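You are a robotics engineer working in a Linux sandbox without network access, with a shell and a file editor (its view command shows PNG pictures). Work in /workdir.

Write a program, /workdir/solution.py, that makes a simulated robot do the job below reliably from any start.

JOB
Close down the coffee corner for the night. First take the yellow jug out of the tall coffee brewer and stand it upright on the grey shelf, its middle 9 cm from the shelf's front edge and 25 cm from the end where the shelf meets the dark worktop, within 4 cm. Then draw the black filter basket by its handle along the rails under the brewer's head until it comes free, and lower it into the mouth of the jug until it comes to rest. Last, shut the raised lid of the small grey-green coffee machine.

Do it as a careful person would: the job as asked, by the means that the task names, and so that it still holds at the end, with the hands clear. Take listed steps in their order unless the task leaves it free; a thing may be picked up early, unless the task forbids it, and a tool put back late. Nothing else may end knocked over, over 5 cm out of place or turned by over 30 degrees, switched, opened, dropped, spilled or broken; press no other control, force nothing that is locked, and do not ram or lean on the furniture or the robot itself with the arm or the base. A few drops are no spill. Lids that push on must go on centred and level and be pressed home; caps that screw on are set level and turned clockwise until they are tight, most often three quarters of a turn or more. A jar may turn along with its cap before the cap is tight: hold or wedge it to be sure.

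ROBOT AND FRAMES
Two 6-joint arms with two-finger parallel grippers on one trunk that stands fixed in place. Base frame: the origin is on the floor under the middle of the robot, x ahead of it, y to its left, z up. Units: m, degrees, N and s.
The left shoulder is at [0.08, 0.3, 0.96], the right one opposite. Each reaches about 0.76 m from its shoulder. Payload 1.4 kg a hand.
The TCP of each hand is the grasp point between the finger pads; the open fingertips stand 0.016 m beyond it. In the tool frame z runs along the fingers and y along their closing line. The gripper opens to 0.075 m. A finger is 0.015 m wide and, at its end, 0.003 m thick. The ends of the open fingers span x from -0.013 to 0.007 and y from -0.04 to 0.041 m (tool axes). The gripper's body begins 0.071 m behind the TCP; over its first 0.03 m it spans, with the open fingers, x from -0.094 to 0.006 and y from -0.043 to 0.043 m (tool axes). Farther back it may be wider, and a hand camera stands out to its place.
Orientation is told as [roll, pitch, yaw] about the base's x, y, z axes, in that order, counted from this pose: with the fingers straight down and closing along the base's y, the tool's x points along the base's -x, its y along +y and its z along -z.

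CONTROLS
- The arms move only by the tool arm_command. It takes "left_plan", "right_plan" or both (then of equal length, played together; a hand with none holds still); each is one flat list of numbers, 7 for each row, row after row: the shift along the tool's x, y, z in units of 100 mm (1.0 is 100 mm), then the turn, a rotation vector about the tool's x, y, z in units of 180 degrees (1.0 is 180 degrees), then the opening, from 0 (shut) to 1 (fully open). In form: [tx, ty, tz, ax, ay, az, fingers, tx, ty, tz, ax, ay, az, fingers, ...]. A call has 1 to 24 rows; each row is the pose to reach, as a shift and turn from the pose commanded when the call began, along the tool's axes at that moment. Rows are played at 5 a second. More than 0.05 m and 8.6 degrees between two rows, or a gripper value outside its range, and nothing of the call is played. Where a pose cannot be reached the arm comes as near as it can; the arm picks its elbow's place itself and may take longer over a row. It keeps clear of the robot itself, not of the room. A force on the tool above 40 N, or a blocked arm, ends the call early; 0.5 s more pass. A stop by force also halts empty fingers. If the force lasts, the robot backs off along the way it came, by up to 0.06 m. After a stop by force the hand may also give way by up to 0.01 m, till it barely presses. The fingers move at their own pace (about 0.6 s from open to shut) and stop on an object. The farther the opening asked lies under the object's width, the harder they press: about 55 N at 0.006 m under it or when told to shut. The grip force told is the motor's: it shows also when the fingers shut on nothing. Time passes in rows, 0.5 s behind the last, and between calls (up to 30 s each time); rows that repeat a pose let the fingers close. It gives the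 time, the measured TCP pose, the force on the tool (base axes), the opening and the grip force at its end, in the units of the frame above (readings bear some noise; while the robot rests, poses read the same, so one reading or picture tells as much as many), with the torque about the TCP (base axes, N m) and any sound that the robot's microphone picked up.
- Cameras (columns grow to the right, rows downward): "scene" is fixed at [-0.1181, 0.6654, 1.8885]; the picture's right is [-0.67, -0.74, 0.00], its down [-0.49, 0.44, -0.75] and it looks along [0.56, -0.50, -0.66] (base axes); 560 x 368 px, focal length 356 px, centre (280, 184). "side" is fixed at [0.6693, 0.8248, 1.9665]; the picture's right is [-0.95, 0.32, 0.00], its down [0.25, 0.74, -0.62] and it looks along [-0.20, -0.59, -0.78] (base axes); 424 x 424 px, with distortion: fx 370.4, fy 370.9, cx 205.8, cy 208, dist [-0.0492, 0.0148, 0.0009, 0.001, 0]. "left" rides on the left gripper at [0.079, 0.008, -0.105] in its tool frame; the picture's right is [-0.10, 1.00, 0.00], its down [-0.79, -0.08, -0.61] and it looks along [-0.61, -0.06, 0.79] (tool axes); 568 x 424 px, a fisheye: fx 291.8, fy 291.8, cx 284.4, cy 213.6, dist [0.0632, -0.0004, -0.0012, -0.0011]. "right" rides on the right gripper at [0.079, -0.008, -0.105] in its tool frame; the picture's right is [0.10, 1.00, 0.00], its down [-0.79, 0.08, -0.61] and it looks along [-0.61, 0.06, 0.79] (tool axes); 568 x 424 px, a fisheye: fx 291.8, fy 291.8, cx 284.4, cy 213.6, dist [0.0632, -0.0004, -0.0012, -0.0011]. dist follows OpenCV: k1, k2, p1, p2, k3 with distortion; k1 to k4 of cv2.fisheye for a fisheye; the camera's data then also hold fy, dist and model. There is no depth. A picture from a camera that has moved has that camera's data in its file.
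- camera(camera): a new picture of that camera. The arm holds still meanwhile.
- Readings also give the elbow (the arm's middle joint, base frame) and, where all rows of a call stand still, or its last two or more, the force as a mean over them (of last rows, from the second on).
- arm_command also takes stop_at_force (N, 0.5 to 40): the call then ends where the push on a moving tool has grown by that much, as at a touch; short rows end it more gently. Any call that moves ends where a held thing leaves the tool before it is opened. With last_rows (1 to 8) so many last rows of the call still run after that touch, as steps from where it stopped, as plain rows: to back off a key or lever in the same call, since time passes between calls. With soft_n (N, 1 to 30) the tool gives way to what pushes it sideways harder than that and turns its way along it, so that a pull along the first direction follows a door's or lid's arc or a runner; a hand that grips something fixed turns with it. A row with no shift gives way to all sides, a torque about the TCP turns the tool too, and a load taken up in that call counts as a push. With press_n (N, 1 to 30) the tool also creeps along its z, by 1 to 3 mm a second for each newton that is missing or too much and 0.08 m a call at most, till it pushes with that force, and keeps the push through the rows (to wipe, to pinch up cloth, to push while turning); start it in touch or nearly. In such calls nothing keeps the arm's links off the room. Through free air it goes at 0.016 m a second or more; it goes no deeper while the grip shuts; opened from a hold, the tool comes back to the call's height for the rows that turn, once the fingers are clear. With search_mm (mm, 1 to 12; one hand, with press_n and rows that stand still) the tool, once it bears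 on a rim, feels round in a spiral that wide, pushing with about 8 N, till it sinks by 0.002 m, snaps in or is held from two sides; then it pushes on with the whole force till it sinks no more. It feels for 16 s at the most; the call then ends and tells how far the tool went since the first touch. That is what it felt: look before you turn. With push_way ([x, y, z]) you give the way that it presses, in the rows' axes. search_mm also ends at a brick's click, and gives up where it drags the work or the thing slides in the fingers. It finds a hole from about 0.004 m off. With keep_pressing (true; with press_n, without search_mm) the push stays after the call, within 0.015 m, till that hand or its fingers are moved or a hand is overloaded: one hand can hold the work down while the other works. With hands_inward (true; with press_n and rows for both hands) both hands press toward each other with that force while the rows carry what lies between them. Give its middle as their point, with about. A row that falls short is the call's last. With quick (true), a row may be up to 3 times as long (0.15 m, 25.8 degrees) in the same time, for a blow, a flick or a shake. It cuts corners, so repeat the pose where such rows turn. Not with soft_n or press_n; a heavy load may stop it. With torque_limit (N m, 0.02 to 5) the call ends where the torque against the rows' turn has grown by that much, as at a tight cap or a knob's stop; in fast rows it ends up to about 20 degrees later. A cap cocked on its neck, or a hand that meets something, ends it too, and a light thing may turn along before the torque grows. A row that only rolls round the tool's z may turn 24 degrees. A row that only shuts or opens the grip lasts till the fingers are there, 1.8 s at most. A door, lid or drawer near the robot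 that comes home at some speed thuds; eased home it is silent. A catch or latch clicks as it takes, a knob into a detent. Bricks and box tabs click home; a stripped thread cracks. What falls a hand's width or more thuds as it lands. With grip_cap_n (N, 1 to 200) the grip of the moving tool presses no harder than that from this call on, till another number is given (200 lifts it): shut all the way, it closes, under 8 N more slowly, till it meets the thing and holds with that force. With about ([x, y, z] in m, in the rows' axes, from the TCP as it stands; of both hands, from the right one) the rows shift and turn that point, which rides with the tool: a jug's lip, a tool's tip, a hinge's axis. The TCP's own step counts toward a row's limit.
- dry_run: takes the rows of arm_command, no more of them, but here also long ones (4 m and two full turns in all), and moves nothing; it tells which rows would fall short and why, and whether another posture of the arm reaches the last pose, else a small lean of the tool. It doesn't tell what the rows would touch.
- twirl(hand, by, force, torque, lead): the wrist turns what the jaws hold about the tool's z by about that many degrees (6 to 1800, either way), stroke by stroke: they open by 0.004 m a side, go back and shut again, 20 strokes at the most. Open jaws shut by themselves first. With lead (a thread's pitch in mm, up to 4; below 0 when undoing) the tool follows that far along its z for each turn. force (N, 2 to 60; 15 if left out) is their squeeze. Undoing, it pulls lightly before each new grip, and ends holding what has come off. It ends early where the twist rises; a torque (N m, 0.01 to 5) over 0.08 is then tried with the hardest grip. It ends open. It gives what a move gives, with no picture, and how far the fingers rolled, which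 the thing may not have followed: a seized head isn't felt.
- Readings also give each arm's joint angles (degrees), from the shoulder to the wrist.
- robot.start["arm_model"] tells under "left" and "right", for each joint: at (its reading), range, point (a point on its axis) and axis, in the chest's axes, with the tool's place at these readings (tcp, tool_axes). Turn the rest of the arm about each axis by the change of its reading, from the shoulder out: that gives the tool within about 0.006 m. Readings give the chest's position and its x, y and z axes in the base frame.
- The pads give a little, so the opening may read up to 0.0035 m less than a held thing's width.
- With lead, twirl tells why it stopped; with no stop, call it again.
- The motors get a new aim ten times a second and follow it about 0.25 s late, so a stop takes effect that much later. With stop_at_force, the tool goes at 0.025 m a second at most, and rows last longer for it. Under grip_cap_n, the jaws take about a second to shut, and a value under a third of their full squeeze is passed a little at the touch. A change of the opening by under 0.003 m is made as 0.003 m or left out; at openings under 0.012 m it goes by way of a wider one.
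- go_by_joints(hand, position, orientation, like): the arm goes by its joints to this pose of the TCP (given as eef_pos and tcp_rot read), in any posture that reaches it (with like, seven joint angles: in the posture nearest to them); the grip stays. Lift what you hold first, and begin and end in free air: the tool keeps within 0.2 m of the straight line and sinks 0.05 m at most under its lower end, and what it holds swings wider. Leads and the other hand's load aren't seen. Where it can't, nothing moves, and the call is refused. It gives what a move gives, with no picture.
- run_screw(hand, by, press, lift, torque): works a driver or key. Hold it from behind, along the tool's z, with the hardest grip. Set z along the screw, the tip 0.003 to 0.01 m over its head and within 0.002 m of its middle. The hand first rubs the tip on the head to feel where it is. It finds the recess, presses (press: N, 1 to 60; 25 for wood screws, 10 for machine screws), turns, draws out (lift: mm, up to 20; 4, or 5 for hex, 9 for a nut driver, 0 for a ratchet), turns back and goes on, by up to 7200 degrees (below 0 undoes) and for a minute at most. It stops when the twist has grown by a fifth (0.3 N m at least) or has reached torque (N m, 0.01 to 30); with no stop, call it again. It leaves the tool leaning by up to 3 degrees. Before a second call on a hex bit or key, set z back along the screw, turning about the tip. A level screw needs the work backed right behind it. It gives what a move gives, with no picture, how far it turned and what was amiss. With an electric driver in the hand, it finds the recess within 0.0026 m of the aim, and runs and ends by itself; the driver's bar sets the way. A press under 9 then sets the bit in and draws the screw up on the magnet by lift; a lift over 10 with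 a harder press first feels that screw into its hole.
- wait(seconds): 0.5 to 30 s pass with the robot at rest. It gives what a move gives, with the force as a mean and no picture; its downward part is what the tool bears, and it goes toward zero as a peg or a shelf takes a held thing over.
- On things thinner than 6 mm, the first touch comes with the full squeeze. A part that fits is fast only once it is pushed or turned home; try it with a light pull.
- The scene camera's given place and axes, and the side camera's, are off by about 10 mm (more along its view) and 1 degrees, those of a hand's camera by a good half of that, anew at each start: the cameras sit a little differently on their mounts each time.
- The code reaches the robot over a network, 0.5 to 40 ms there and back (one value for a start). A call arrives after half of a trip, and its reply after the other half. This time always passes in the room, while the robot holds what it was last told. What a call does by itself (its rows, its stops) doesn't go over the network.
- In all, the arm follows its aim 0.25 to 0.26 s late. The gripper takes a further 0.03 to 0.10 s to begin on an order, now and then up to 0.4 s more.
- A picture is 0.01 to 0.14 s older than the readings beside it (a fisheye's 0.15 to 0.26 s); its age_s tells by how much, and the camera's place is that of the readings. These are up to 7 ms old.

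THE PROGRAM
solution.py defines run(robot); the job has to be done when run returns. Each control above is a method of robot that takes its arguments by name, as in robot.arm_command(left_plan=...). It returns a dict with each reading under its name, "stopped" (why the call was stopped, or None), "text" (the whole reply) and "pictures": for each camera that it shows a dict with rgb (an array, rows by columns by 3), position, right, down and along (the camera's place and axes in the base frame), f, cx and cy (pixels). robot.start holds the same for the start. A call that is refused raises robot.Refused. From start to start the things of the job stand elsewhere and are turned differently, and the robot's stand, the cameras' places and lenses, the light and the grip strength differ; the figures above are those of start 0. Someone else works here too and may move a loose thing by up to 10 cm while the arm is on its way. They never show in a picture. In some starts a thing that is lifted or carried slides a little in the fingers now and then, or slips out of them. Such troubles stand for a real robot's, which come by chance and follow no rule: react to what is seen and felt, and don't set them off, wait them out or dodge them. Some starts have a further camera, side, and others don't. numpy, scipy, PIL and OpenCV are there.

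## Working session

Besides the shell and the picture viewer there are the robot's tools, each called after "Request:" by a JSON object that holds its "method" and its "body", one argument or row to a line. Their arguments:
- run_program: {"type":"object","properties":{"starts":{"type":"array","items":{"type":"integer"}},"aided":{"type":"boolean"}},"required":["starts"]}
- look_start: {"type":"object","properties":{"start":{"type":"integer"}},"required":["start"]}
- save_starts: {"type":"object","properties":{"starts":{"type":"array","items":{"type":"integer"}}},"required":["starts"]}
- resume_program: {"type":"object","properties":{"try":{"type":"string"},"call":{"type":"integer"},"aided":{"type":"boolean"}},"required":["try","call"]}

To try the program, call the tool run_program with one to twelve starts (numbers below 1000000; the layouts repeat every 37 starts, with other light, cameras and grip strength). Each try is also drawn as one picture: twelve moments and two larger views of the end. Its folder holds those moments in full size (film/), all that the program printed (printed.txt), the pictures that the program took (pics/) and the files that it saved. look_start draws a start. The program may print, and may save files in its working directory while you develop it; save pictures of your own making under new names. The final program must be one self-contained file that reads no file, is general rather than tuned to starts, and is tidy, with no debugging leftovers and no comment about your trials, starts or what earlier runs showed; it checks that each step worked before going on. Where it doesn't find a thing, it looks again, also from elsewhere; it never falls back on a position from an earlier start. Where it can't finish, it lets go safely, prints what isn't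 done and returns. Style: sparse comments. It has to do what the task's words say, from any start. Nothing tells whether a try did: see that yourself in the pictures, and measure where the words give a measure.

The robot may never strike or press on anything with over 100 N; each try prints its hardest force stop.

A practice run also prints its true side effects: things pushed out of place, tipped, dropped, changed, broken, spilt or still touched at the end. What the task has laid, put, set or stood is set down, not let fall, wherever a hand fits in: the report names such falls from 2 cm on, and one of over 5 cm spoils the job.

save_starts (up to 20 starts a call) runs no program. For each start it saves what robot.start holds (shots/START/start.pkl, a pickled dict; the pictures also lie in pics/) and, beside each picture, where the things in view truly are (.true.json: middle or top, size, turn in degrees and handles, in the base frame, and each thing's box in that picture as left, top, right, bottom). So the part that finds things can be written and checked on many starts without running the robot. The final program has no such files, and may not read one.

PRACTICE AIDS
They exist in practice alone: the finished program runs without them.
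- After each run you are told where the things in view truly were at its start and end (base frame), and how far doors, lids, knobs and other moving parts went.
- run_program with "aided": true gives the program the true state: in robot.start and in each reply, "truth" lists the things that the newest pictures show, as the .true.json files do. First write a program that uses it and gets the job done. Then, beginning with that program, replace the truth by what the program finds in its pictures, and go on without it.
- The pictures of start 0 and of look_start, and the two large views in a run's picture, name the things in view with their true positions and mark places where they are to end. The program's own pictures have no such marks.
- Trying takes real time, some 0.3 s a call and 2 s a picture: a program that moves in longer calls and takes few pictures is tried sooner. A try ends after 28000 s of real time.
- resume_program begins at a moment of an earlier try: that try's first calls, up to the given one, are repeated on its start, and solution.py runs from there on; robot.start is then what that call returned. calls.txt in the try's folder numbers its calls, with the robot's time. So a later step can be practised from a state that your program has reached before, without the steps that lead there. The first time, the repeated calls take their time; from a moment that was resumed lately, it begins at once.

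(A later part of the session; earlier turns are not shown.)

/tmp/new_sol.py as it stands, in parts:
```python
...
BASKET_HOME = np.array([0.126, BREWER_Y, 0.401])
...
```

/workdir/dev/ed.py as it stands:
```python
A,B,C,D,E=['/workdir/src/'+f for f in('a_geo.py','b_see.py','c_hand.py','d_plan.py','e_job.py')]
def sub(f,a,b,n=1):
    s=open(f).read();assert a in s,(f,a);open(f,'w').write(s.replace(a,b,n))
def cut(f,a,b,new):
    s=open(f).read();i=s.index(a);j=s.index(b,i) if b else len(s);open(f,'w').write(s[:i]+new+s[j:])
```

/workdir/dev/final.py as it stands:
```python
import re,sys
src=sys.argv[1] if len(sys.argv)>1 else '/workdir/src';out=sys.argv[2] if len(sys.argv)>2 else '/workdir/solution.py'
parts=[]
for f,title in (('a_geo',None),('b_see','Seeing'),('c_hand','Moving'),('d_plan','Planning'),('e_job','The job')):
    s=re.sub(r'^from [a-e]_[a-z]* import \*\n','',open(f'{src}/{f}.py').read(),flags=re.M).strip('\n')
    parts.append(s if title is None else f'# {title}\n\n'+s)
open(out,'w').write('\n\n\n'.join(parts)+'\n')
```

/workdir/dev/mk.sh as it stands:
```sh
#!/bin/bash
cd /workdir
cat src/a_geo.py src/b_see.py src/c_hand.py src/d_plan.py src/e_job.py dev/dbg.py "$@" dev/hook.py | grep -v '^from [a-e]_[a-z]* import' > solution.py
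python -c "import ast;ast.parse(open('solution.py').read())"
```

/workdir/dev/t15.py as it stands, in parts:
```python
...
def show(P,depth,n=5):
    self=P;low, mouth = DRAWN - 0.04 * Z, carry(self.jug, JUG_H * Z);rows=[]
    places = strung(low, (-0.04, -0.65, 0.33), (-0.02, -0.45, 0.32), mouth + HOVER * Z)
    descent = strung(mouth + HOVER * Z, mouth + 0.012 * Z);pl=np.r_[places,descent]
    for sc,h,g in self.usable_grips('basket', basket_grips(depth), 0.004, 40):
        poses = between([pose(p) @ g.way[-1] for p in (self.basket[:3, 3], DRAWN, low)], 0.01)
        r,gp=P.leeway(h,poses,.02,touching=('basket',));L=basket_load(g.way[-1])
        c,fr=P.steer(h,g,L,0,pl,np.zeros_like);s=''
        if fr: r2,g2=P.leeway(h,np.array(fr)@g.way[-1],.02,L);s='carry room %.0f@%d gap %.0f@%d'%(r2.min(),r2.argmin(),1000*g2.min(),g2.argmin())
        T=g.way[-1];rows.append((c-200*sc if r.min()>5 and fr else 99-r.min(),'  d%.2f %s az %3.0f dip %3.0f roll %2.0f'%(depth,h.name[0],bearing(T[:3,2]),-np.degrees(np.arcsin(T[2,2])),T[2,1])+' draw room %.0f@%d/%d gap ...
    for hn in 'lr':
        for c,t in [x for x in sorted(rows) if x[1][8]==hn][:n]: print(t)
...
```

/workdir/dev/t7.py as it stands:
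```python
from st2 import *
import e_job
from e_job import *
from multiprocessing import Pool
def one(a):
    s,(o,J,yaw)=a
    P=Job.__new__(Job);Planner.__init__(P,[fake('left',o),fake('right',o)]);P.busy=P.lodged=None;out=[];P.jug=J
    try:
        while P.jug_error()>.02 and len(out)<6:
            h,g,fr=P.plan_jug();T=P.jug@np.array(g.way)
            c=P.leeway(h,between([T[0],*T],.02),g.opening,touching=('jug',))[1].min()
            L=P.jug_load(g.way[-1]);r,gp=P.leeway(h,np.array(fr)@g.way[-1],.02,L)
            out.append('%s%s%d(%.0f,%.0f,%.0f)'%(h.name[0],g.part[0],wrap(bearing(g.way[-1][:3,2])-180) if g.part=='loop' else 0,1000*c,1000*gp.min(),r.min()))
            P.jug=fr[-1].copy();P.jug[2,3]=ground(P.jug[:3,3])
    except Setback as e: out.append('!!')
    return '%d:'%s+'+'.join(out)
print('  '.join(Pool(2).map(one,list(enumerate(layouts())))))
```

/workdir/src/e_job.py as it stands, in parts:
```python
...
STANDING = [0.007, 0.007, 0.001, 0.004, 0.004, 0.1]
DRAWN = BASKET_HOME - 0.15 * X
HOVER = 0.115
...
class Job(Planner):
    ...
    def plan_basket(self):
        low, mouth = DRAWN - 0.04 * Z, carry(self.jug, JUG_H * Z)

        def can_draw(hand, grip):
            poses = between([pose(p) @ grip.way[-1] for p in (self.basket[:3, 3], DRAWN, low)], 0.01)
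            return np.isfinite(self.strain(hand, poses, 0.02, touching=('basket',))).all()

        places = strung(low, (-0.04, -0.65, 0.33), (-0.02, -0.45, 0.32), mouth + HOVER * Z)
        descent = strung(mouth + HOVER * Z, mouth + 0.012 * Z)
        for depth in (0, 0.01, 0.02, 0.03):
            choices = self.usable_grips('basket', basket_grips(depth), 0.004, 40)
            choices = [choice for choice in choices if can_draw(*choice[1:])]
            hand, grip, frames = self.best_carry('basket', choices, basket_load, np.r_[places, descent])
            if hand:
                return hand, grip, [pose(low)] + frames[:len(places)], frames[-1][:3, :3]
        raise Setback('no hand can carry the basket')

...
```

```bash
cd /workdir/dev; python - <<'E'
from ed import *
sub(E,"for depth in (0, 0.01, 0.02, 0.03):","for depth in (0, 0.01, 0.02):")
sub(E,"(-0.04, -0.65, 0.33), (-0.02, -0.45, 0.32)","(-0.025, -0.65, 0.335), (-0.015, -0.45, 0.32)")
sub(E,"DRAWN = BASKET_HOME - 0.15 * X","DRAWN = BASKET_HOME - 0.147 * X")
sub('/workdir/dev/t15.py',"(-0.04, -0.65, 0.33), (-0.02, -0.45, 0.32)","(-0.025, -0.65, 0.335), (-0.015, -0.45, 0.32)")
E
time python t14.py 50; python t15.py | tail -n +15
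```

```text
    0     0 FAIL 0/50 lid 0 t 0.9 [('l 0/-15/0 x119', 35), ('l -60/0/1 x123', 10), ('l 0/-20/0 x119', 4), ('l 0/-10/0 x119', 1)]
    0 -0.05 FAIL 0/50 lid 0 t 0.9 [('r 0/-15/0 x119', 19), ('r 0/-20/0 x119', 18), ('r 0/-10/0 x119', 12), ('r 0/-5/0 x119', 1)]
    0  -0.1 FAIL 0/50 lid 0 t 0.7 [('r 0/-5/0 x119', 28), ('r 0/0/0 x119', 15), ('r 0/-10/0 x119', 4), ('r 0/5/0 x119', 3)]
    0 -0.15 FAIL 0/50 lid 0 t 0.8 [('r 0/5/0 x119', 45), ('r 0/0/0 x119', 4), ('r 0/-5/0 x119', 1)]
-0.05 -0.15 FAIL 3/50 lid 0 t 0.3 [('r 0/15/0 x119', 16), ('r 0/0/-1 x123', 14), ('r 0/10/0 x119', 9), ('FAIL', 3), ('r 10/0/1 x123', 3), ('r 0/15/0 x99', 2), ('r 0/5/0 x119', 2)]
    0  -0.2 FAIL 0/50 lid 0 t 0.8 [('r 0/5/0 x119', 50)]
FAIL (array([ 0.01 ,  0.011, -0.012]), array([4.559, 2.277, 1.186]))
  d0.01 r az   0 dip  20 roll  0 draw room 6@14/19 gap 18 sc 3.4 cost inf 
  d0.01 r az   0 dip  15 roll  0 draw room 3@14/19 gap 19 sc 4.0 cost inf 
  d0.02 r az   0 dip  15 roll  0 draw room 7@14/19 gap 12 sc 2.6 cost inf 
  d0.02 r az   0 dip  10 roll  0 draw room 4@14/19 gap 13 sc 3.3 cost inf 
FAIL (array([ 0.022,  0.005, -0.029]), array([ 9.878,  1.783, -0.204]))
  d0.01 r az   0 dip  20 roll  0 draw room 1@14/19 gap 18 sc 2.9 cost inf 
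  d0.01 r az   0 dip  15 roll  0 draw room 0@14/19 gap 19 sc 4.0 cost inf 
  d0.02 r az   0 dip  15 roll  0 draw room 4@14/19 gap 12 sc 2.6 cost inf 
  d0.02 r az   0 dip  10 roll  0 draw room 1@14/19 gap 13 sc 3.3 cost inf 
FAIL (array([ 0.013, -0.   , -0.023]), array([-1.495,  3.87 ,  1.604]))
  d0.01 r az   0 dip  20 roll  0 draw room 4@14/19 gap 18 sc 3.4 cost inf 
  d0.01 r az   0 dip  15 roll  0 draw room 1@14/19 gap 19 sc 4.0 cost inf 
  d0.02 r az   0 dip  15 roll  0 draw room 5@14/19 gap 12 sc 2.6 cost inf 
  d0.02 r az   0 dip  10 roll  0 draw room 3@14/19 gap 13 sc 3.3 cost 1.3 carry room 15@21 gap 10@25
real	2m5.994s
user	3m27.146s
sys	0m14.094s
```

```bash
cd /workdir/dev; ls src_old; python final.py /workdir/dev/src_old /tmp/old_sol.py; python final.py /workdir/src /tmp/new_sol.py
sed -i 's/j.note_jug(M.JUG_GOAL,100);h,g,fr,t=j.plan_basket().*/out.append(j.lid_way(h,10))/' t10.py; time python t10.py; time python t7.py; ./mk.sh; wc -l ../solution.py
```

```text
a_geo.py
b_see.py
c_hand.py
d_plan.py
e_job.py
117 117 0.0
0:ll90(17,25,31)  1:rr0(21,12,26)+ll70(22,16,27)  2:rr0(13,12,38)+ll90(18,25,32)  3:rl-100(17,30,29)  4:rr0(16,13,30)+rl106(20,24,32)+ll0(55,45,30)  5:rr0(17,10,39)+ll60(16,34,31)  6:rr0(15,11,36)+ll90(19,26,31)  7:rr0(12,11,36)+ll90(19,26,31)  8:rl-98(24,20,22)+ll-80(25,45,32)  9:ll80(18,23,32)  10:rl-80(17,22,16)  11:rl-50(20,34,26)  12:rl10(55,45,23)  13:rl-90(16,17,21)+ll-80(49,45,32)  14:rl-90(18,17,20)+ll-80(50,45,33)  15:rl-110(17,19,22)+rl-60(21,45,16)  16:ll-30(55,38,27)  17:rr0(15,13,32)+ll80(22,14,28)  18:rr0(9,10,63)+ll100(15,21,33)  19:rl-30(55,34,24)  20:ll-100(17,36,37)  21:rl-70(24,31,36)  22:rr0(19,12,27)+ll60(24,39,33)  23:rl20(43,45,24)  24:ll100(17,24,26)  25:rr0(24,11,36)+ll100(15,22,31)  26:rr0(22,14,32)+ll80(21,22,26)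  27:rr0(33,11,32)+rr0(23,10,29)+rl50(55,45,26)  28:rr0(26,12,28)+rl106(12,24,32)+rl40(55,45,27)  29:rr0(21,15,30)+rl100(14,21,26)  30:rl-60(24,34,31)  31:rl-60(21,28,25)  32:rl-20(37,45,25)  33:ll-40(55,33,28)  34:rr0(17,11,34)+rr0(22,12,32)+ll50(33,43,32)  35:rl-70(21,25,24)  36:ll-60(30,42,29)
1686 ../solution.py
real	0m39.866s
user	0m49.832s
sys	0m1.877s

real	0m21.870s
user	0m41.266s
sys	0m0.758s
```

Request:
{"method": "run_program", "body": {
  "starts": [203,211,206,215,240,248,243,252]
}}

```text
start 203: the program ran to its end; ended at 224 s after 117 calls; force stops 0; side effects: none; picture: runs/039_start203/film.png
truly, at the start (base frame, m): yellow coffee jug middle [0.599, -0.176, 1.023], turned 59.0 degrees; coffee shelf top [0.55, 0.25, 0.9], turned -90.0 degrees; mesh filter basket middle [0.524, -0.185, 1.273], turned -90.0 degrees; coffee pad machine lid middle [0.637, 0.032, 1.251], turned to 60.0 degrees (shut 0.0, open 95.0); filter coffee brewer plug middle [0.51, -0.325, 1.0], turned -180.0 degrees; steel airpot middle [0.684, 0.216, 1.052], turned -152.0 degrees; coffee pad machine brew button middle [0.516, 0.032, 1.1], slid to -0.0 (shut 0.0, open 0.004); coffee pad machine middle [0.647, 0.032, 1.035], turned -90.0 degrees; kitchen roll middle [0.765, 0.35, 1.027], turned -90.0 degrees
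truly, at the end (base frame, m): yellow coffee jug middle [0.527, 0.385, 0.995], turned 71.0 degrees; coffee shelf top [0.55, 0.25, 0.9], turned -90.0 degrees; mesh filter basket middle [0.492, 0.324, 1.059], turned -37.0 degrees; coffee pad machine lid middle [0.594, 0.032, 1.193], turned to -0.0 degrees (shut 0.0, open 95.0); filter coffee brewer plug middle [0.51, -0.325, 1.0], turned -180.0 degrees; filter coffee brewer brew button middle [0.464, -0.247, 1.392], slid to -0.0 (shut 0.0, open 0.004); filter coffee brewer cord middle [0.525, -0.303, 0.922]
truly, parts that move: coffee pad machine lid turns from 0 (shut) to 95 (open) degrees: 60 at the start, -0 to 60 on the way, -0 at the end; coffee pad machine brew button slides from 0 (shut) to 4 (open) mm: -0 at the start, -0 to -0 on the way, -0 at the end; steel airpot lid turns from 0 (shut) to 105 (open) degrees: -0 at the start, -0 to -0 on the way, -0 at the end; filter coffee brewer brew button slides from 0 (shut) to 4 (open) mm: -0 at the start, -0 to -0 on the way, -0 at the end; filter coffee brewer tank lid turns from 0 (shut) to 100 (open) degrees: -0 at the start, -0 to -0 on the way, -0 at the end; steel airpot pump button slides from 0 (shut) to 32 (open) mm: -0 at the start, -0 to -0 on the way, -0 at the end; coffee drawers top drawer slides from 0 (shut) to 390 (open) mm: 0 at the start, 0 to 0 on the way, 0 at the end
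SURVEY [ 0.143 -0.817] 58 
PLAN right rim az,dip [-1.5 15. ] roll 0.0 G [-0.049 -0.038  0.187] -> yaw 75
SURVEY [ 0.062 -0.801] 74 
PLAN left loop az,dip [-6.5  0. ] roll 0.0 G [ 0.11  -0.006  0.125] -> yaw 74
SURVEY [ 0.079 -0.26 ] 72 
PLAN right handle az,dip [  0. -10.] roll 0.0 G [-0.119  0.    -0.002] -> yaw 50
SURVEY [ 0.079 -0.261] 69 
F 20 True [3. 2. 1.] [-15.  -6.]

start 211: the program ran to its end; ended at 233 s after 119 calls; force stops 0; side effects: none; picture: runs/039_start211/film.png
truly, at the start (base frame, m): yellow coffee jug middle [0.54, -0.173, 1.023], turned 5.0 degrees; coffee shelf top [0.55, 0.25, 0.9], turned -90.0 degrees; mesh filter basket middle [0.524, -0.185, 1.273], turned -90.0 degrees; coffee pad machine lid middle [0.637, 0.032, 1.251], turned to 60.0 degrees (shut 0.0, open 95.0); filter coffee brewer cord middle [0.525, -0.303, 0.922]; filter coffee brewer plug middle [0.51, -0.325, 1.0], turned -180.0 degrees; steel airpot middle [0.684, 0.216, 1.052], turned -152.0 degrees; coffee pad machine brew button middle [0.516, 0.032, 1.1], slid to -0.0 (shut 0.0, open 0.004); coffee pad machine middle [0.647, 0.032, 1.035], turned -90.0 degrees; kitchen roll middle [0.765, 0.35, 1.027], turned -90.0 degrees
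truly, at the end (base frame, m): yellow coffee jug middle [0.508, 0.364, 0.995], turned 139.0 degrees; coffee shelf top [0.55, 0.25, 0.9], turned -90.0 degrees; mesh filter basket middle [0.499, 0.312, 1.059], turned -41.0 degrees; coffee pad machine lid middle [0.594, 0.032, 1.193], turned to -0.0 degrees (shut 0.0, open 95.0); filter coffee brewer plug middle [0.51, -0.325, 1.0], turned -180.0 degrees; filter coffee brewer brew button middle [0.464, -0.247, 1.392], slid to -0.0 (shut 0.0, open 0.004); filter coffee brewer cord middle [0.525, -0.303, 0.922]
truly, parts that move: coffee pad machine lid turns from 0 (shut) to 95 (open) degrees: 60 at the start, -0 to 60 on the way, -0 at the end; coffee pad machine brew button slides from 0 (shut) to 4 (open) mm: -0 at the start, -0 to -0 on the way, -0 at the end; steel airpot lid turns from 0 (shut) to 105 (open) degrees: -0 at the start, -0 to -0 on the way, -0 at the end; filter coffee brewer brew button slides from 0 (shut) to 4 (open) mm: -0 at the start, -0 to -0 on the way, -0 at the end; filter coffee brewer tank lid turns from 0 (shut) to 100 (open) degrees: -0 at the start, -0 to -0 on the way, -0 at the end; steel airpot pump button slides from 0 (shut) to 32 (open) mm: -0 at the start, -0 to -0 on the way, -0 at the end
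SURVEY [ 0.073 -0.796] 4 
PLAN right rim az,dip [-25.5  20. ] roll 0.0 G [0.038 0.049 0.184] -> yaw 88
SURVEY [ 0.072 -0.786] 81 
PLAN left loop az,dip [-9.  0.] roll 0.0 G [ 0.109 -0.006  0.09 ] -> yaw 138
SURVEY [ 0.09  -0.273] 140 
PLAN right handle az,dip [ 0. -5.] roll 0.0 G [-0.119  0.    -0.002] -> yaw 50
SURVEY [ 0.089 -0.274] 140 
F 20 True [2. 1. 2.] [-15.  -6.]

start 206: the program ran to its end; ended at 181 s after 89 calls; force stops 0; side effects: none; picture: runs/039_start206/film.png
truly, at the start (base frame, m): yellow coffee jug middle [0.525, -0.259, 1.023], turned -96.0 degrees; coffee shelf top [0.5, 0.15, 0.9], turned -90.0 degrees; mesh filter basket middle [0.474, -0.285, 1.273], turned -90.0 degrees; coffee pad machine lid middle [0.587, -0.068, 1.251], turned to 60.0 degrees (shut 0.0, open 95.0); filter coffee brewer cord middle [0.475, -0.403, 0.922]; filter coffee brewer plug middle [0.46, -0.425, 1.0], turned -180.0 degrees; coffee pad machine brew button middle [0.466, -0.068, 1.1], slid to -0.0 (shut 0.0, open 0.004); coffee pad machine middle [0.597, -0.068, 1.035], turned -90.0 degrees; steel airpot middle [0.634, 0.116, 1.052], turned -152.0 degrees; kitchen roll middle [0.715, 0.25, 1.027], turned -90.0 degrees
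truly, at the end (base frame, m): yellow coffee jug middle [0.483, 0.252, 0.995], turned -93.0 degrees; coffee shelf top [0.5, 0.15, 0.9], turned -90.0 degrees; mesh filter basket middle [0.447, 0.253, 1.059], turned -58.0 degrees; coffee pad machine lid middle [0.544, -0.068, 1.193], turned to -0.0 degrees (shut 0.0, open 95.0); filter coffee brewer plug middle [0.46, -0.425, 1.0], turned -180.0 degrees; filter coffee brewer brew button middle [0.414, -0.347, 1.392], slid to -0.0 (shut 0.0, open 0.004); filter coffee brewer cord middle [0.475, -0.403, 0.922]; filter coffee brewer tank lid middle [0.544, -0.285, 1.453], turned to -0.0 degrees (shut 0.0, open 100.0)
truly, parts that move: coffee pad machine lid turns from 0 (shut) to 95 (open) degrees: 60 at the start, -0 to 60 on the way, -0 at the end; coffee pad machine brew button slides from 0 (shut) to 4 (open) mm: -0 at the start, -0 to -0 on the way, -0 at the end; steel airpot lid turns from 0 (shut) to 105 (open) degrees: -0 at the start, -0 to -0 on the way, -0 at the end; steel airpot pump button slides from 0 (shut) to 32 (open) mm: -0 at the start, -0 to -0 on the way, -0 at the end; filter coffee brewer tank lid turns from 0 (shut) to 100 (open) degrees: -0 at the start, -0 to -0 on the way, -0 at the end; filter coffee brewer brew button slides from 0 (shut) to 4 (open) mm: -0 at the start, -0 to -0 on the way, -0 at the end
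SURVEY [ 0.137 -0.752] -94 
PLAN right loop az,dip [15.5 10. ] roll 0.0 G [0.107 0.006 0.124] -> yaw -94
SURVEY [ 0.096 -0.242] -93 
PLAN right handle az,dip [0. 0.] roll -1.0 G [-0.123  0.     0.   ] -> yaw 40
SURVEY [ 0.096 -0.242] -93 
F 20 True [ 1. -0.  3.] [ 0. -6.]

start 215: the program ran to its end; ended at 171 s after 86 calls; force stops 0; side effects: none; picture: runs/039_start215/film.png
truly, at the start (base frame, m): yellow coffee jug middle [0.519, -0.27, 1.023], turned -107.0 degrees; coffee shelf top [0.5, 0.15, 0.9], turned -90.0 degrees; mesh filter basket middle [0.474, -0.285, 1.273], turned -90.0 degrees; coffee pad machine lid middle [0.587, -0.068, 1.251], turned to 60.0 degrees (shut 0.0, open 95.0); filter coffee brewer cord middle [0.475, -0.403, 0.922]; filter coffee brewer plug middle [0.46, -0.425, 1.0], turned -180.0 degrees; coffee pad machine brew button middle [0.466, -0.068, 1.1], slid to -0.0 (shut 0.0, open 0.004); coffee pad machine middle [0.597, -0.068, 1.035], turned -90.0 degrees; steel airpot middle [0.634, 0.116, 1.052], turned -152.0 degrees; kitchen roll middle [0.715, 0.25, 1.027], turned -90.0 degrees
truly, at the end (base frame, m): yellow coffee jug middle [0.484, 0.249, 0.995], turned -105.0 degrees; coffee shelf top [0.5, 0.15, 0.9], turned -90.0 degrees; mesh filter basket middle [0.454, 0.243, 1.069], turned -50.0 degrees; coffee pad machine lid middle [0.544, -0.068, 1.193], turned to -0.0 degrees (shut 0.0, open 95.0); filter coffee brewer plug middle [0.46, -0.425, 1.0], turned -180.0 degrees; filter coffee brewer brew button middle [0.414, -0.347, 1.392], slid to -0.0 (shut 0.0, open 0.004); filter coffee brewer cord middle [0.475, -0.403, 0.922]; coffee pad machine brew button middle [0.466, -0.068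, 1.1], slid to -0.0 (shut 0.0, open 0.004)
truly, parts that move: coffee pad machine lid turns from 0 (shut) to 95 (open) degrees: 60 at the start, -0 to 60 on the way, -0 at the end; coffee pad machine brew button slides from 0 (shut) to 4 (open) mm: -0 at the start, -0 to -0 on the way, -0 at the end; steel airpot lid turns from 0 (shut) to 105 (open) degrees: -0 at the start, -0 to -0 on the way, -0 at the end; steel airpot pump button slides from 0 (shut) to 32 (open) mm: -0 at the start, -0 to -0 on the way, -0 at the end; filter coffee brewer brew button slides from 0 (shut) to 4 (open) mm: -0 at the start, -0 to -0 on the way, -0 at the end; filter coffee brewer tank lid turns from 0 (shut) to 100 (open) degrees: -0 at the start, -0 to -0 on the way, -0 at the end
SURVEY [ 0.137 -0.764] -108 
PLAN right loop az,dip [12.  0.] roll 0.0 G [0.106 0.005 0.125] -> yaw -108
SURVEY [ 0.103 -0.246] -105 
PLAN right handle az,dip [0. 0.] roll -1.0 G [-0.123  0.     0.   ] -> yaw 40
SURVEY [ 0.102 -0.246] -105 
F 12 True [1. 1. 3.] [ 0. -6.]

start 240: the program ran to its end; ended at 221 s after 113 calls; force stops 0; side effects: none; picture: runs/039_start240/film.png
truly, at the start (base frame, m): yellow coffee jug middle [0.599, -0.176, 1.023], turned 59.0 degrees; coffee shelf top [0.55, 0.25, 0.9], turned -90.0 degrees; mesh filter basket middle [0.524, -0.185, 1.273], turned -90.0 degrees; coffee pad machine lid middle [0.637, 0.032, 1.251], turned to 60.0 degrees (shut 0.0, open 95.0); filter coffee brewer plug middle [0.51, -0.325, 1.0], turned -180.0 degrees; steel airpot middle [0.684, 0.216, 1.052], turned -152.0 degrees; coffee pad machine brew button middle [0.516, 0.032, 1.1], slid to -0.0 (shut 0.0, open 0.004); coffee pad machine middle [0.647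, 0.032, 1.035], turned -90.0 degrees; kitchen roll middle [0.765, 0.35, 1.027], turned -90.0 degrees
truly, at the end (base frame, m): yellow coffee jug middle [0.529, 0.383, 0.995], turned 63.0 degrees; coffee shelf top [0.55, 0.25, 0.9], turned -90.0 degrees; mesh filter basket middle [0.485, 0.326, 1.06], turned -45.0 degrees; coffee pad machine lid middle [0.598, 0.03, 1.193], turned to -0.0 degrees (shut 0.0, open 95.0); filter coffee brewer plug middle [0.51, -0.325, 1.0], turned -180.0 degrees; filter coffee brewer brew button middle [0.464, -0.247, 1.392], slid to -0.0 (shut 0.0, open 0.004); filter coffee brewer cord middle [0.525, -0.303, 0.922]
truly, parts that move: coffee pad machine lid turns from 0 (shut) to 95 (open) degrees: 60 at the start, -0 to 60 on the way, -0 at the end; coffee pad machine brew button slides from 0 (shut) to 4 (open) mm: -0 at the start, -0 to -0 on the way, -0 at the end; steel airpot lid turns from 0 (shut) to 105 (open) degrees: -0 at the start, -0 to -0 on the way, -0 at the end; filter coffee brewer brew button slides from 0 (shut) to 4 (open) mm: -0 at the start, -0 to -0 on the way, -0 at the end; filter coffee brewer tank lid turns from 0 (shut) to 100 (open) degrees: -0 at the start, -0 to -0 on the way, -0 at the end; steel airpot pump button slides from 0 (shut) to 32 (open) mm: -0 at the start, -0 to -0 on the way, -0 at the end; coffee drawers top drawer slides from 0 (shut) to 390 (open) mm: 0 at the start, 0 to 0 on the way, 0 at the end
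SURVEY [ 0.143 -0.817] 58 
PLAN right rim az,dip [-1.5 15. ] roll 0.0 G [-0.049 -0.038  0.187] -> yaw 75
SURVEY [ 0.064 -0.799] 70 
PLAN left loop az,dip [-9.5  0. ] roll 0.0 G [ 0.11  -0.006  0.125] -> yaw 70
SURVEY [ 0.078 -0.261] 62 
PLAN right handle az,dip [  0. -10.] roll 0.0 G [-0.119  0.    -0.002] -> yaw 50
SURVEY [ 0.076 -0.262] 63 
F 28 True [ 5. -1.  1.] [-20.  -6.]

start 248: the program ran to its end; ended at 469 s after 233 calls; force stops 0; side effects: yellow jug tipped; yellow jug was dropped, not set down; picture: runs/039_start248/film.png
truly, at the start (base frame, m): yellow coffee jug middle [0.54, -0.173, 1.023], turned 5.0 degrees; coffee shelf top [0.55, 0.25, 0.9], turned -90.0 degrees; mesh filter basket middle [0.524, -0.185, 1.273], turned -90.0 degrees; coffee pad machine lid middle [0.637, 0.032, 1.251], turned to 60.0 degrees (shut 0.0, open 95.0); filter coffee brewer cord middle [0.525, -0.303, 0.922]; filter coffee brewer plug middle [0.51, -0.325, 1.0], turned -180.0 degrees; steel airpot middle [0.684, 0.216, 1.052], turned -152.0 degrees; coffee pad machine brew button middle [0.516, 0.032, 1.1], slid to -0.0 (shut 0.0, open 0.004); coffee pad machine middle [0.647, 0.032, 1.035], turned -90.0 degrees; kitchen roll middle [0.765, 0.35, 1.027], turned -90.0 degrees
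truly, at the end (base frame, m): yellow coffee jug middle [0.324, 0.512, 0.051], turned 118.0 degrees; coffee shelf top [0.55, 0.25, 0.9], turned -90.0 degrees; mesh filter basket middle [0.524, -0.185, 1.273], turned -90.0 degrees; coffee pad machine lid middle [0.637, 0.032, 1.251], turned to 60.0 degrees (shut 0.0, open 95.0); filter coffee brewer plug middle [0.51, -0.325, 1.0], turned -180.0 degrees; filter coffee brewer brew button middle [0.464, -0.247, 1.392], slid to -0.0 (shut 0.0, open 0.004); filter coffee brewer cord middle [0.525, -0.303, 0.922]
truly, parts that move: coffee pad machine lid turns from 0 (shut) to 95 (open) degrees: 60 at the start, 60 to 60 on the way, 60 at the end; coffee pad machine brew button slides from 0 (shut) to 4 (open) mm: -0 at the start, -0 to -0 on the way, -0 at the end; steel airpot lid turns from 0 (shut) to 105 (open) degrees: -0 at the start, -0 to -0 on the way, -0 at the end; filter coffee brewer brew button slides from 0 (shut) to 4 (open) mm: -0 at the start, -0 to -0 on the way, -0 at the end; filter coffee brewer tank lid turns from 0 (shut) to 100 (open) degrees: -0 at the start, -0 to -0 on the way, -0 at the end; steel airpot pump button slides from 0 (shut) to 32 (open) mm: -0 at the start, -0 to -0 on the way, -0 at the end
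SURVEY [ 0.073 -0.796] 6 
PLAN right rim az,dip [-24.  20.] roll 0.0 G [0.038 0.049 0.184] -> yaw 86
Trying again, as the jug does not seem to be where it was.
SURVEY [ 0.103 -0.801] 4 
PLAN right rim az,dip [-25.5  20. ] roll 0.0 G [0.038 0.049 0.184] -> yaw 88
SURVEY [ 0.072 -0.787] 78 
PLAN right loop az,dip [0. 0.] roll 0.0 G [0.108 0.006 0.09 ] -> yaw 135
SURVEY [ 0.07  -0.798] 135 
PLAN left loop az,dip [-45.   0.] roll 0.0 G [0.103 0.    0.125] -> yaw 162
  STOP 95 stopped in row 5 (left hand): the held thing left the tool; the commanded pose is now the measured one
  SOUND 95 ['heard: thud']
Trying again, as the left arm came to a halt (stopped in row 5 (left hand): the held thing left the tool; the commanded pose is now the measured one).
Trying again, as the jug is not to be found standing.
Trying again, as the jug is not to be found standing.
Trying again, as the jug is not to be found standing.
Trying again, as the jug is not to be found standing.
Trying again, as the jug is not to be found standing.
Giving up, as the jug is not to be found standing. Not done: standing the jug on its place; lowering the basket into the jug; shutting the lid.

start 243: the program ran to its end; ended at 170 s after 87 calls; force stops 0; side effects: none; picture: runs/039_start243/film.png
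truly, at the start (base frame, m): yellow coffee jug middle [0.525, -0.259, 1.023], turned -96.0 degrees; coffee shelf top [0.5, 0.15, 0.9], turned -90.0 degrees; mesh filter basket middle [0.474, -0.285, 1.273], turned -90.0 degrees; coffee pad machine lid middle [0.587, -0.068, 1.251], turned to 60.0 degrees (shut 0.0, open 95.0); filter coffee brewer cord middle [0.475, -0.403, 0.922]; filter coffee brewer plug middle [0.46, -0.425, 1.0], turned -180.0 degrees; coffee pad machine middle [0.597, -0.068, 1.035], turned -90.0 degrees; steel airpot middle [0.634, 0.116, 1.052], turned -152.0 degrees; kitchen roll middle [0.715, 0.25, 1.027], turned -90.0 degrees
truly, at the end (base frame, m): yellow coffee jug middle [0.482, 0.25, 0.995], turned -94.0 degrees; coffee shelf top [0.5, 0.15, 0.9], turned -90.0 degrees; mesh filter basket middle [0.453, 0.24, 1.07], turned -40.0 degrees; coffee pad machine lid middle [0.544, -0.068, 1.193], turned to -0.0 degrees (shut 0.0, open 95.0); filter coffee brewer plug middle [0.46, -0.425, 1.0], turned -180.0 degrees; filter coffee brewer brew button middle [0.414, -0.347, 1.392], slid to -0.0 (shut 0.0, open 0.004); filter coffee brewer cord middle [0.475, -0.403, 0.922]; coffee pad machine brew button middle [0.466, -0.068, 1.1], slid to -0.0 (shut 0.0, open 0.004); filter coffee brewer tank lid middle [0.544, -0.285, 1.453], turned to -0.0 degrees (shut 0.0, open 100.0)
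truly, parts that move: coffee pad machine lid turns from 0 (shut) to 95 (open) degrees: 60 at the start, -0 to 60 on the way, -0 at the end; steel airpot lid turns from 0 (shut) to 105 (open) degrees: -0 at the start, -0 to -0 on the way, -0 at the end; steel airpot pump button slides from 0 (shut) to 32 (open) mm: -0 at the start, -0 to -0 on the way, -0 at the end; coffee pad machine brew button slides from 0 (shut) to 4 (open) mm: -0 at the start, -0 to -0 on the way, -0 at the end; filter coffee brewer tank lid turns from 0 (shut) to 100 (open) degrees: -0 at the start, -0 to -0 on the way, -0 at the end; filter coffee brewer brew button slides from 0 (shut) to 4 (open) mm: -0 at the start, -0 to -0 on the way, -0 at the end
SURVEY [ 0.136 -0.752] -94 
PLAN right loop az,dip [15.5 10. ] roll 0.0 G [0.107 0.006 0.124] -> yaw -94
SURVEY [ 0.095 -0.244] -94 
PLAN right handle az,dip [ 0. 15.] roll 0.0 G [-0.119  0.    -0.002] -> yaw 50
SURVEY [ 0.094 -0.244] -96 
F 12 True [2. 2. 3.] [ 0. -6.]

start 252: the program ran to its end; ended at 174 s after 89 calls; force stops 0; side effects: none; picture: runs/039_start252/film.png
truly, at the start (base frame, m): yellow coffee jug middle [0.519, -0.27, 1.023], turned -107.0 degrees; coffee shelf top [0.5, 0.15, 0.9], turned -90.0 degrees; mesh filter basket middle [0.474, -0.285, 1.273], turned -90.0 degrees; coffee pad machine lid middle [0.587, -0.068, 1.251], turned to 60.0 degrees (shut 0.0, open 95.0); filter coffee brewer cord middle [0.475, -0.403, 0.922]; filter coffee brewer plug middle [0.46, -0.425, 1.0], turned -180.0 degrees; coffee pad machine brew button middle [0.466, -0.068, 1.1], slid to -0.0 (shut 0.0, open 0.004); coffee pad machine middle [0.597, -0.068, 1.035], turned -90.0 degrees; steel airpot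 middle [0.634, 0.116, 1.052], turned -152.0 degrees; kitchen roll middle [0.715, 0.25, 1.027], turned -90.0 degrees
truly, at the end (base frame, m): yellow coffee jug middle [0.481, 0.251, 0.995], turned -107.0 degrees; coffee shelf top [0.5, 0.15, 0.9], turned -90.0 degrees; mesh filter basket middle [0.448, 0.251, 1.069], turned -59.0 degrees; coffee pad machine lid middle [0.544, -0.068, 1.193], turned to -0.0 degrees (shut 0.0, open 95.0); filter coffee brewer plug middle [0.46, -0.425, 1.0], turned -180.0 degrees; filter coffee brewer brew button middle [0.414, -0.347, 1.392], slid to -0.0 (shut 0.0, open 0.004); filter coffee brewer cord middle [0.475, -0.403, 0.922]; coffee pad machine brew button middle [0.466, -0.068, 1.1], slid to -0.0 (shut 0.0, open 0.004); filter coffee brewer tank lid middle [0.544, -0.285, 1.453], turned to -0.0 degrees (shut 0.0, open 100.0)
truly, parts that move: coffee pad machine lid turns from 0 (shut) to 95 (open) degrees: 60 at the start, -0 to 60 on the way, -0 at the end; coffee pad machine brew button slides from 0 (shut) to 4 (open) mm: -0 at the start, -0 to -0 on the way, -0 at the end; steel airpot lid turns from 0 (shut) to 105 (open) degrees: -0 at the start, -0 to -0 on the way, -0 at the end; steel airpot pump button slides from 0 (shut) to 32 (open) mm: -0 at the start, -0 to -0 on the way, -0 at the end; filter coffee brewer brew button slides from 0 (shut) to 4 (open) mm: -0 at the start, -0 to -0 on the way, -0 at the end; filter coffee brewer tank lid turns from 0 (shut) to 100 (open) degrees: -0 at the start, -0 to -0 on the way, -0 at the end
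SURVEY [ 0.137 -0.764] -108 
PLAN right loop az,dip [12.  0.] roll 0.0 G [0.106 0.005 0.125] -> yaw -108
SURVEY [ 0.101 -0.244] -106 
PLAN right handle az,dip [10.  0.] roll 1.0 G [-0.123  0.     0.   ] -> yaw 30
SURVEY [ 0.1   -0.244] -105 
F 12 True [2. 0. 3.] [ 0. -6.]
```

```bash
cd /workdir/runs/039_start248; grep -n "SURVEY\|PLAN" log.txt | head; awk '/PLAN left loop/{f=1} f{print; n++} n>45{exit}' log.txt | cut -c1-230; ls v0[89]*.jpg; sed -n 80,100p calls.txt | cut -c1-200
```

```text
31:SURVEY [ 0.073 -0.796] 6 
33:PLAN right rim az,dip [-24.  20.] roll 0.0 G [0.038 0.049 0.184] -> yaw 86
62:SURVEY [ 0.103 -0.801] 4 
64:PLAN right rim az,dip [-25.5  20. ] roll 0.0 G [0.038 0.049 0.184] -> yaw 88
117:SURVEY [ 0.072 -0.787] 78 
119:PLAN right loop az,dip [0. 0.] roll 0.0 G [0.108 0.006 0.09 ] -> yaw 135
166:SURVEY [ 0.07  -0.798] 135 
168:PLAN left loop az,dip [-45.   0.] roll 0.0 G [0.103 0.    0.125] -> yaw 162
PLAN left loop az,dip [-45.   0.] roll 0.0 G [0.103 0.    0.125] -> yaw 162
-- park t 146.4
81 err [ 0.6 -0.2 -0.6] 0.3 right p [-0.16  -1.07   0.249] az,dip [-35.3  49.8] lag [ 0.6 -0.2 -0.6] F [-0.4, 1.7, -3.7] open 0.075 0.1
82 err [ 1.2  6.7 -3.4] 1.1 left p [-0.058 -0.662  0.15 ] az,dip [-44.3   0.7] lag [ 1.2  6.7 -3.4] F [-2.0, 3.3, 0.3] open 0.05 0.2
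83 align left 0.63 shift [ -0.9   1.2 -11.2] turn [ 3.9 -0.7  0.9]
83   fit jug 0.65 [ 0.07  -0.797  0.028] yaw 132.8 tilt 0.1 toward -96 | was [ 0.07  -0.798  0.028] | 
-- grasp t 156.6
84 err [ 2.9  0.5 -3.4] 0.5 left p [-0.052 -0.662  0.15 ] az,dip [-47.    0.4] lag [ 2.9  0.5 -3.4] F [3.0, -2.7, -0.2] open 0.05 0.0
85 trim left p [-0.055 -0.663  0.155] az,dip [-47.4  -0.2] lag [ 2.9  0.4 -1.3] F [3.0, -2.0, 0.0] open 0.05 0.0
86 trim left p [-0.055 -0.663  0.155] az,dip [-47.4  -0.2] lag [2.9 0.4 0.3] F [1.3, -1.2, -0.2] open 0.05 0.1
87 err [-0.9  2.2  1.9] 0.7 left p [-0.001 -0.719  0.155] az,dip [-47.4  -0.7] lag [-0.9  2.2  1.9] F [-3.0, 3.1, -0.6] open 0.05 0.1
88 trim left p [ 0.    -0.721  0.153] az,dip [-47.2   0.2] lag [-0.4  2.8  2.2] F [-3.4, 2.2, -0.2] open 0.05 0.1
89 grip 0.000 left p [-0.    -0.721  0.153] az,dip [-47.3   0.2] lag [-0.6  2.6  2.2] F [-2.0, 2.8, 0.5] open 0.015 55.0
90   fit jug 0.71 [ 0.079 -0.798  0.031] yaw 133.3 tilt 2.6 toward 169 | was [ 0.069 -0.796  0.028] | 
90   fit jug 0.71 [ 0.081 -0.8    0.031] yaw 133.5 tilt 3.8 toward 162 | was [ 0.069 -0.796  0.028] | 
90   fit jug 0.72 [ 0.082 -0.801  0.031] yaw 133.6 tilt 4.1 toward 161 | was [ 0.069 -0.796  0.028] | 
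91 err [  0.9   1.5 -10.1] 2.1 left p [-0.002 -0.718  0.167] az,dip [-47.1   4.1] lag [  1.    1.5 -40.1] F [0.3, -1.1, -4.9] open 0.015 54.5
92   fit jug 0.7 [ 0.07  -0.791  0.038] yaw 133.6 tilt 1.8 toward -68 | was [ 0.06  -0.788  0.035] | 
92   fit jug 0.72 [ 0.073 -0.793  0.038] yaw 133.8 tilt 1.1 toward -108 | was [ 0.06  -0.788  0.035] | 
92   fit jug 0.71 [ 0.074 -0.793  0.038] yaw 134.0 tilt 1.1 toward -122 | was [ 0.06  -0.788  0.035] | 
93 err [ -0.6   1.6 -10.8] 3.0 left p [-0.116 -0.649  0.195] az,dip [-45.3   5.3] lag [ -0.2   1.2 -36.1] F [2.1, -3.3, -2.1] open 0.0156 55.1
94   fit jug 0.4 [-0.049 -0.701  0.051] yaw 136.0 tilt 10.7 toward -65 | was [-0.054 -0.716  0.061] | 
94   fit jug 0.74 [-0.06  -0.69   0.017] yaw 135.5 tilt 12.6 toward -61 | was [-0.054 -0.716  0.061] | 
94   fit jug 0.72 [-0.056 -0.692  0.017] yaw 135.6 tilt 11.5 toward -65 | was [-0.054 -0.716  0.061] | 
  STOP 95 stopped in row 5 (left hand): the held thing left the tool; the commanded pose is now the measured one
  SOUND 95 ['heard: thud']
96 renewed None left p [-0.118 -0.598  0.282] az,dip [-45.4 -12.7] lag [ 0.5 -1.6 -9.8] F [-0.1, 0.5, 0.6] open 0.0 26.5
-- let_go t 177.2
97 grip 0.050 left p [-0.118 -0.597  0.284] az,dip [-45.3 -13.1] lag [ 0.6 -0.9 -7.8] F [0.8, 0.6, -1.8] open 0.0502 0.0
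98 err [-0.2  1.5  5.4] 1.0 left p [-0.173 -0.54   0.271] az,dip [-45.4 -14. ] lag [-0.2  1.5  5.4] F [2.2, 0.6, 1.2] open 0.0502 0.1
  !! move_jug the left arm came to a halt (stopped in row 5 (left hand): the held thing left the tool; the commanded pose is now the measured one)
  !! move_jug the left arm came to a halt (stopped in row 5 (left hand): the held thing left the tool; the commanded pose is now the measured one)
Trying again, as the left arm came to a halt (stopped in row 5 (left hand): the held thing left the tool; the commanded pose is now the measured one).
-- park t 181.3
99 err [ 1.5 -1.2  0.3] 0.5 left p [-0.156 -0.178  0.25 ] az,dip [33.  49.8] lag [ 1.5 -1.2  0.3] F [-0.5, -2.6, -5.0] open 0.0502 0.0
100 err [-1.4 -3.  -2.7] 1.2 right p [-0.069 -0.876  0.265] az,dip [18.8 42.6] lag [-1.4 -3.  -2.7] F [-1.7, -0.2, -2.8] open 0.075 0.0
101 align right 0.59 shift [ -7.9  -0.  -11.2] turn [-0.9  3.3  1. ]
101   fit jug 0.03 [ 0.167 -0.631  0.   ] yaw -0.0 tilt 0.0 toward -95 | was [ 0.166 -0.639  0.   ] | 
101   fit jug 0.0 [-0.034 -0.682  0.   ] yaw 135.0 tilt 0.0 toward -47 | was [-0.033 -0.683  0.   ] | 
102 err [ 2.2  0.8 -0.8] 0.2 right p [-0.066 -0.736  0.239] az,dip [-20.   35.2] lag [ 2.2  0.8 -0.8] F [-1.1, -3.6, -3.5] open 0.075 0.0
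103 align right 0.69 shift [ -3.4  -7.4 -10.4] turn [-3.4  3.5  1.3]
103   fit jug 0.0 [ 0.25  -0.963  0.   ] yaw -0.0 tilt 0.0 toward -64 | was [ 0.25  -0.963  0.   ] | 
103   fit jug 0.0 [-0.033 -0.683 -0.   ] yaw 135.0 tilt 0.0 toward 93 | was [-0.033 -0.683  0.   ] | 
-- park t 190.5
104 err [ 1.3 -0.8 -0.8] 0.6 right p [-0.159 -1.07   0.249] az,dip [-35.3  49.5] lag [ 1.3 -0.8 -0.8] F [-0.9, 1.0, -4.0] open 0.075 0.0
105 err [-3.7  0.4 -3.6] 1.1 left p [-0.192 -0.502  0.246] az,dip [-44.1  50.7] lag [-3.7  0.4 -3.6] F [-0.7, 1.0, -3.4] open 0.075 0.1
v080_al_right.jpg
v080_jug.jpg
v083_al_left.jpg
v083_jug.jpg
v090_jug.jpg
v092_jug.jpg
v094_jug.jpg
80 146.4 s camera
81 152.1 s arm_command
82 156.6 s arm_command
83 156.6 s camera
84 158.4 s arm_command
85 159.5 s arm_command
86 160.6 s arm_command
87 162.9 s arm_command
88 164.0 s arm_command
89 165.8 s arm_command
90 165.8 s camera
91 169.8 s arm_command
92 169.8 s camera
93 173.9 s arm_command
94 173.9 s camera
95 176.5 s arm_command
96 177.2 s go_by_joints
97 179.0 s arm_command
98 181.3 s arm_command
99 185.0 s arm_command
100 187.5 s arm_command
```

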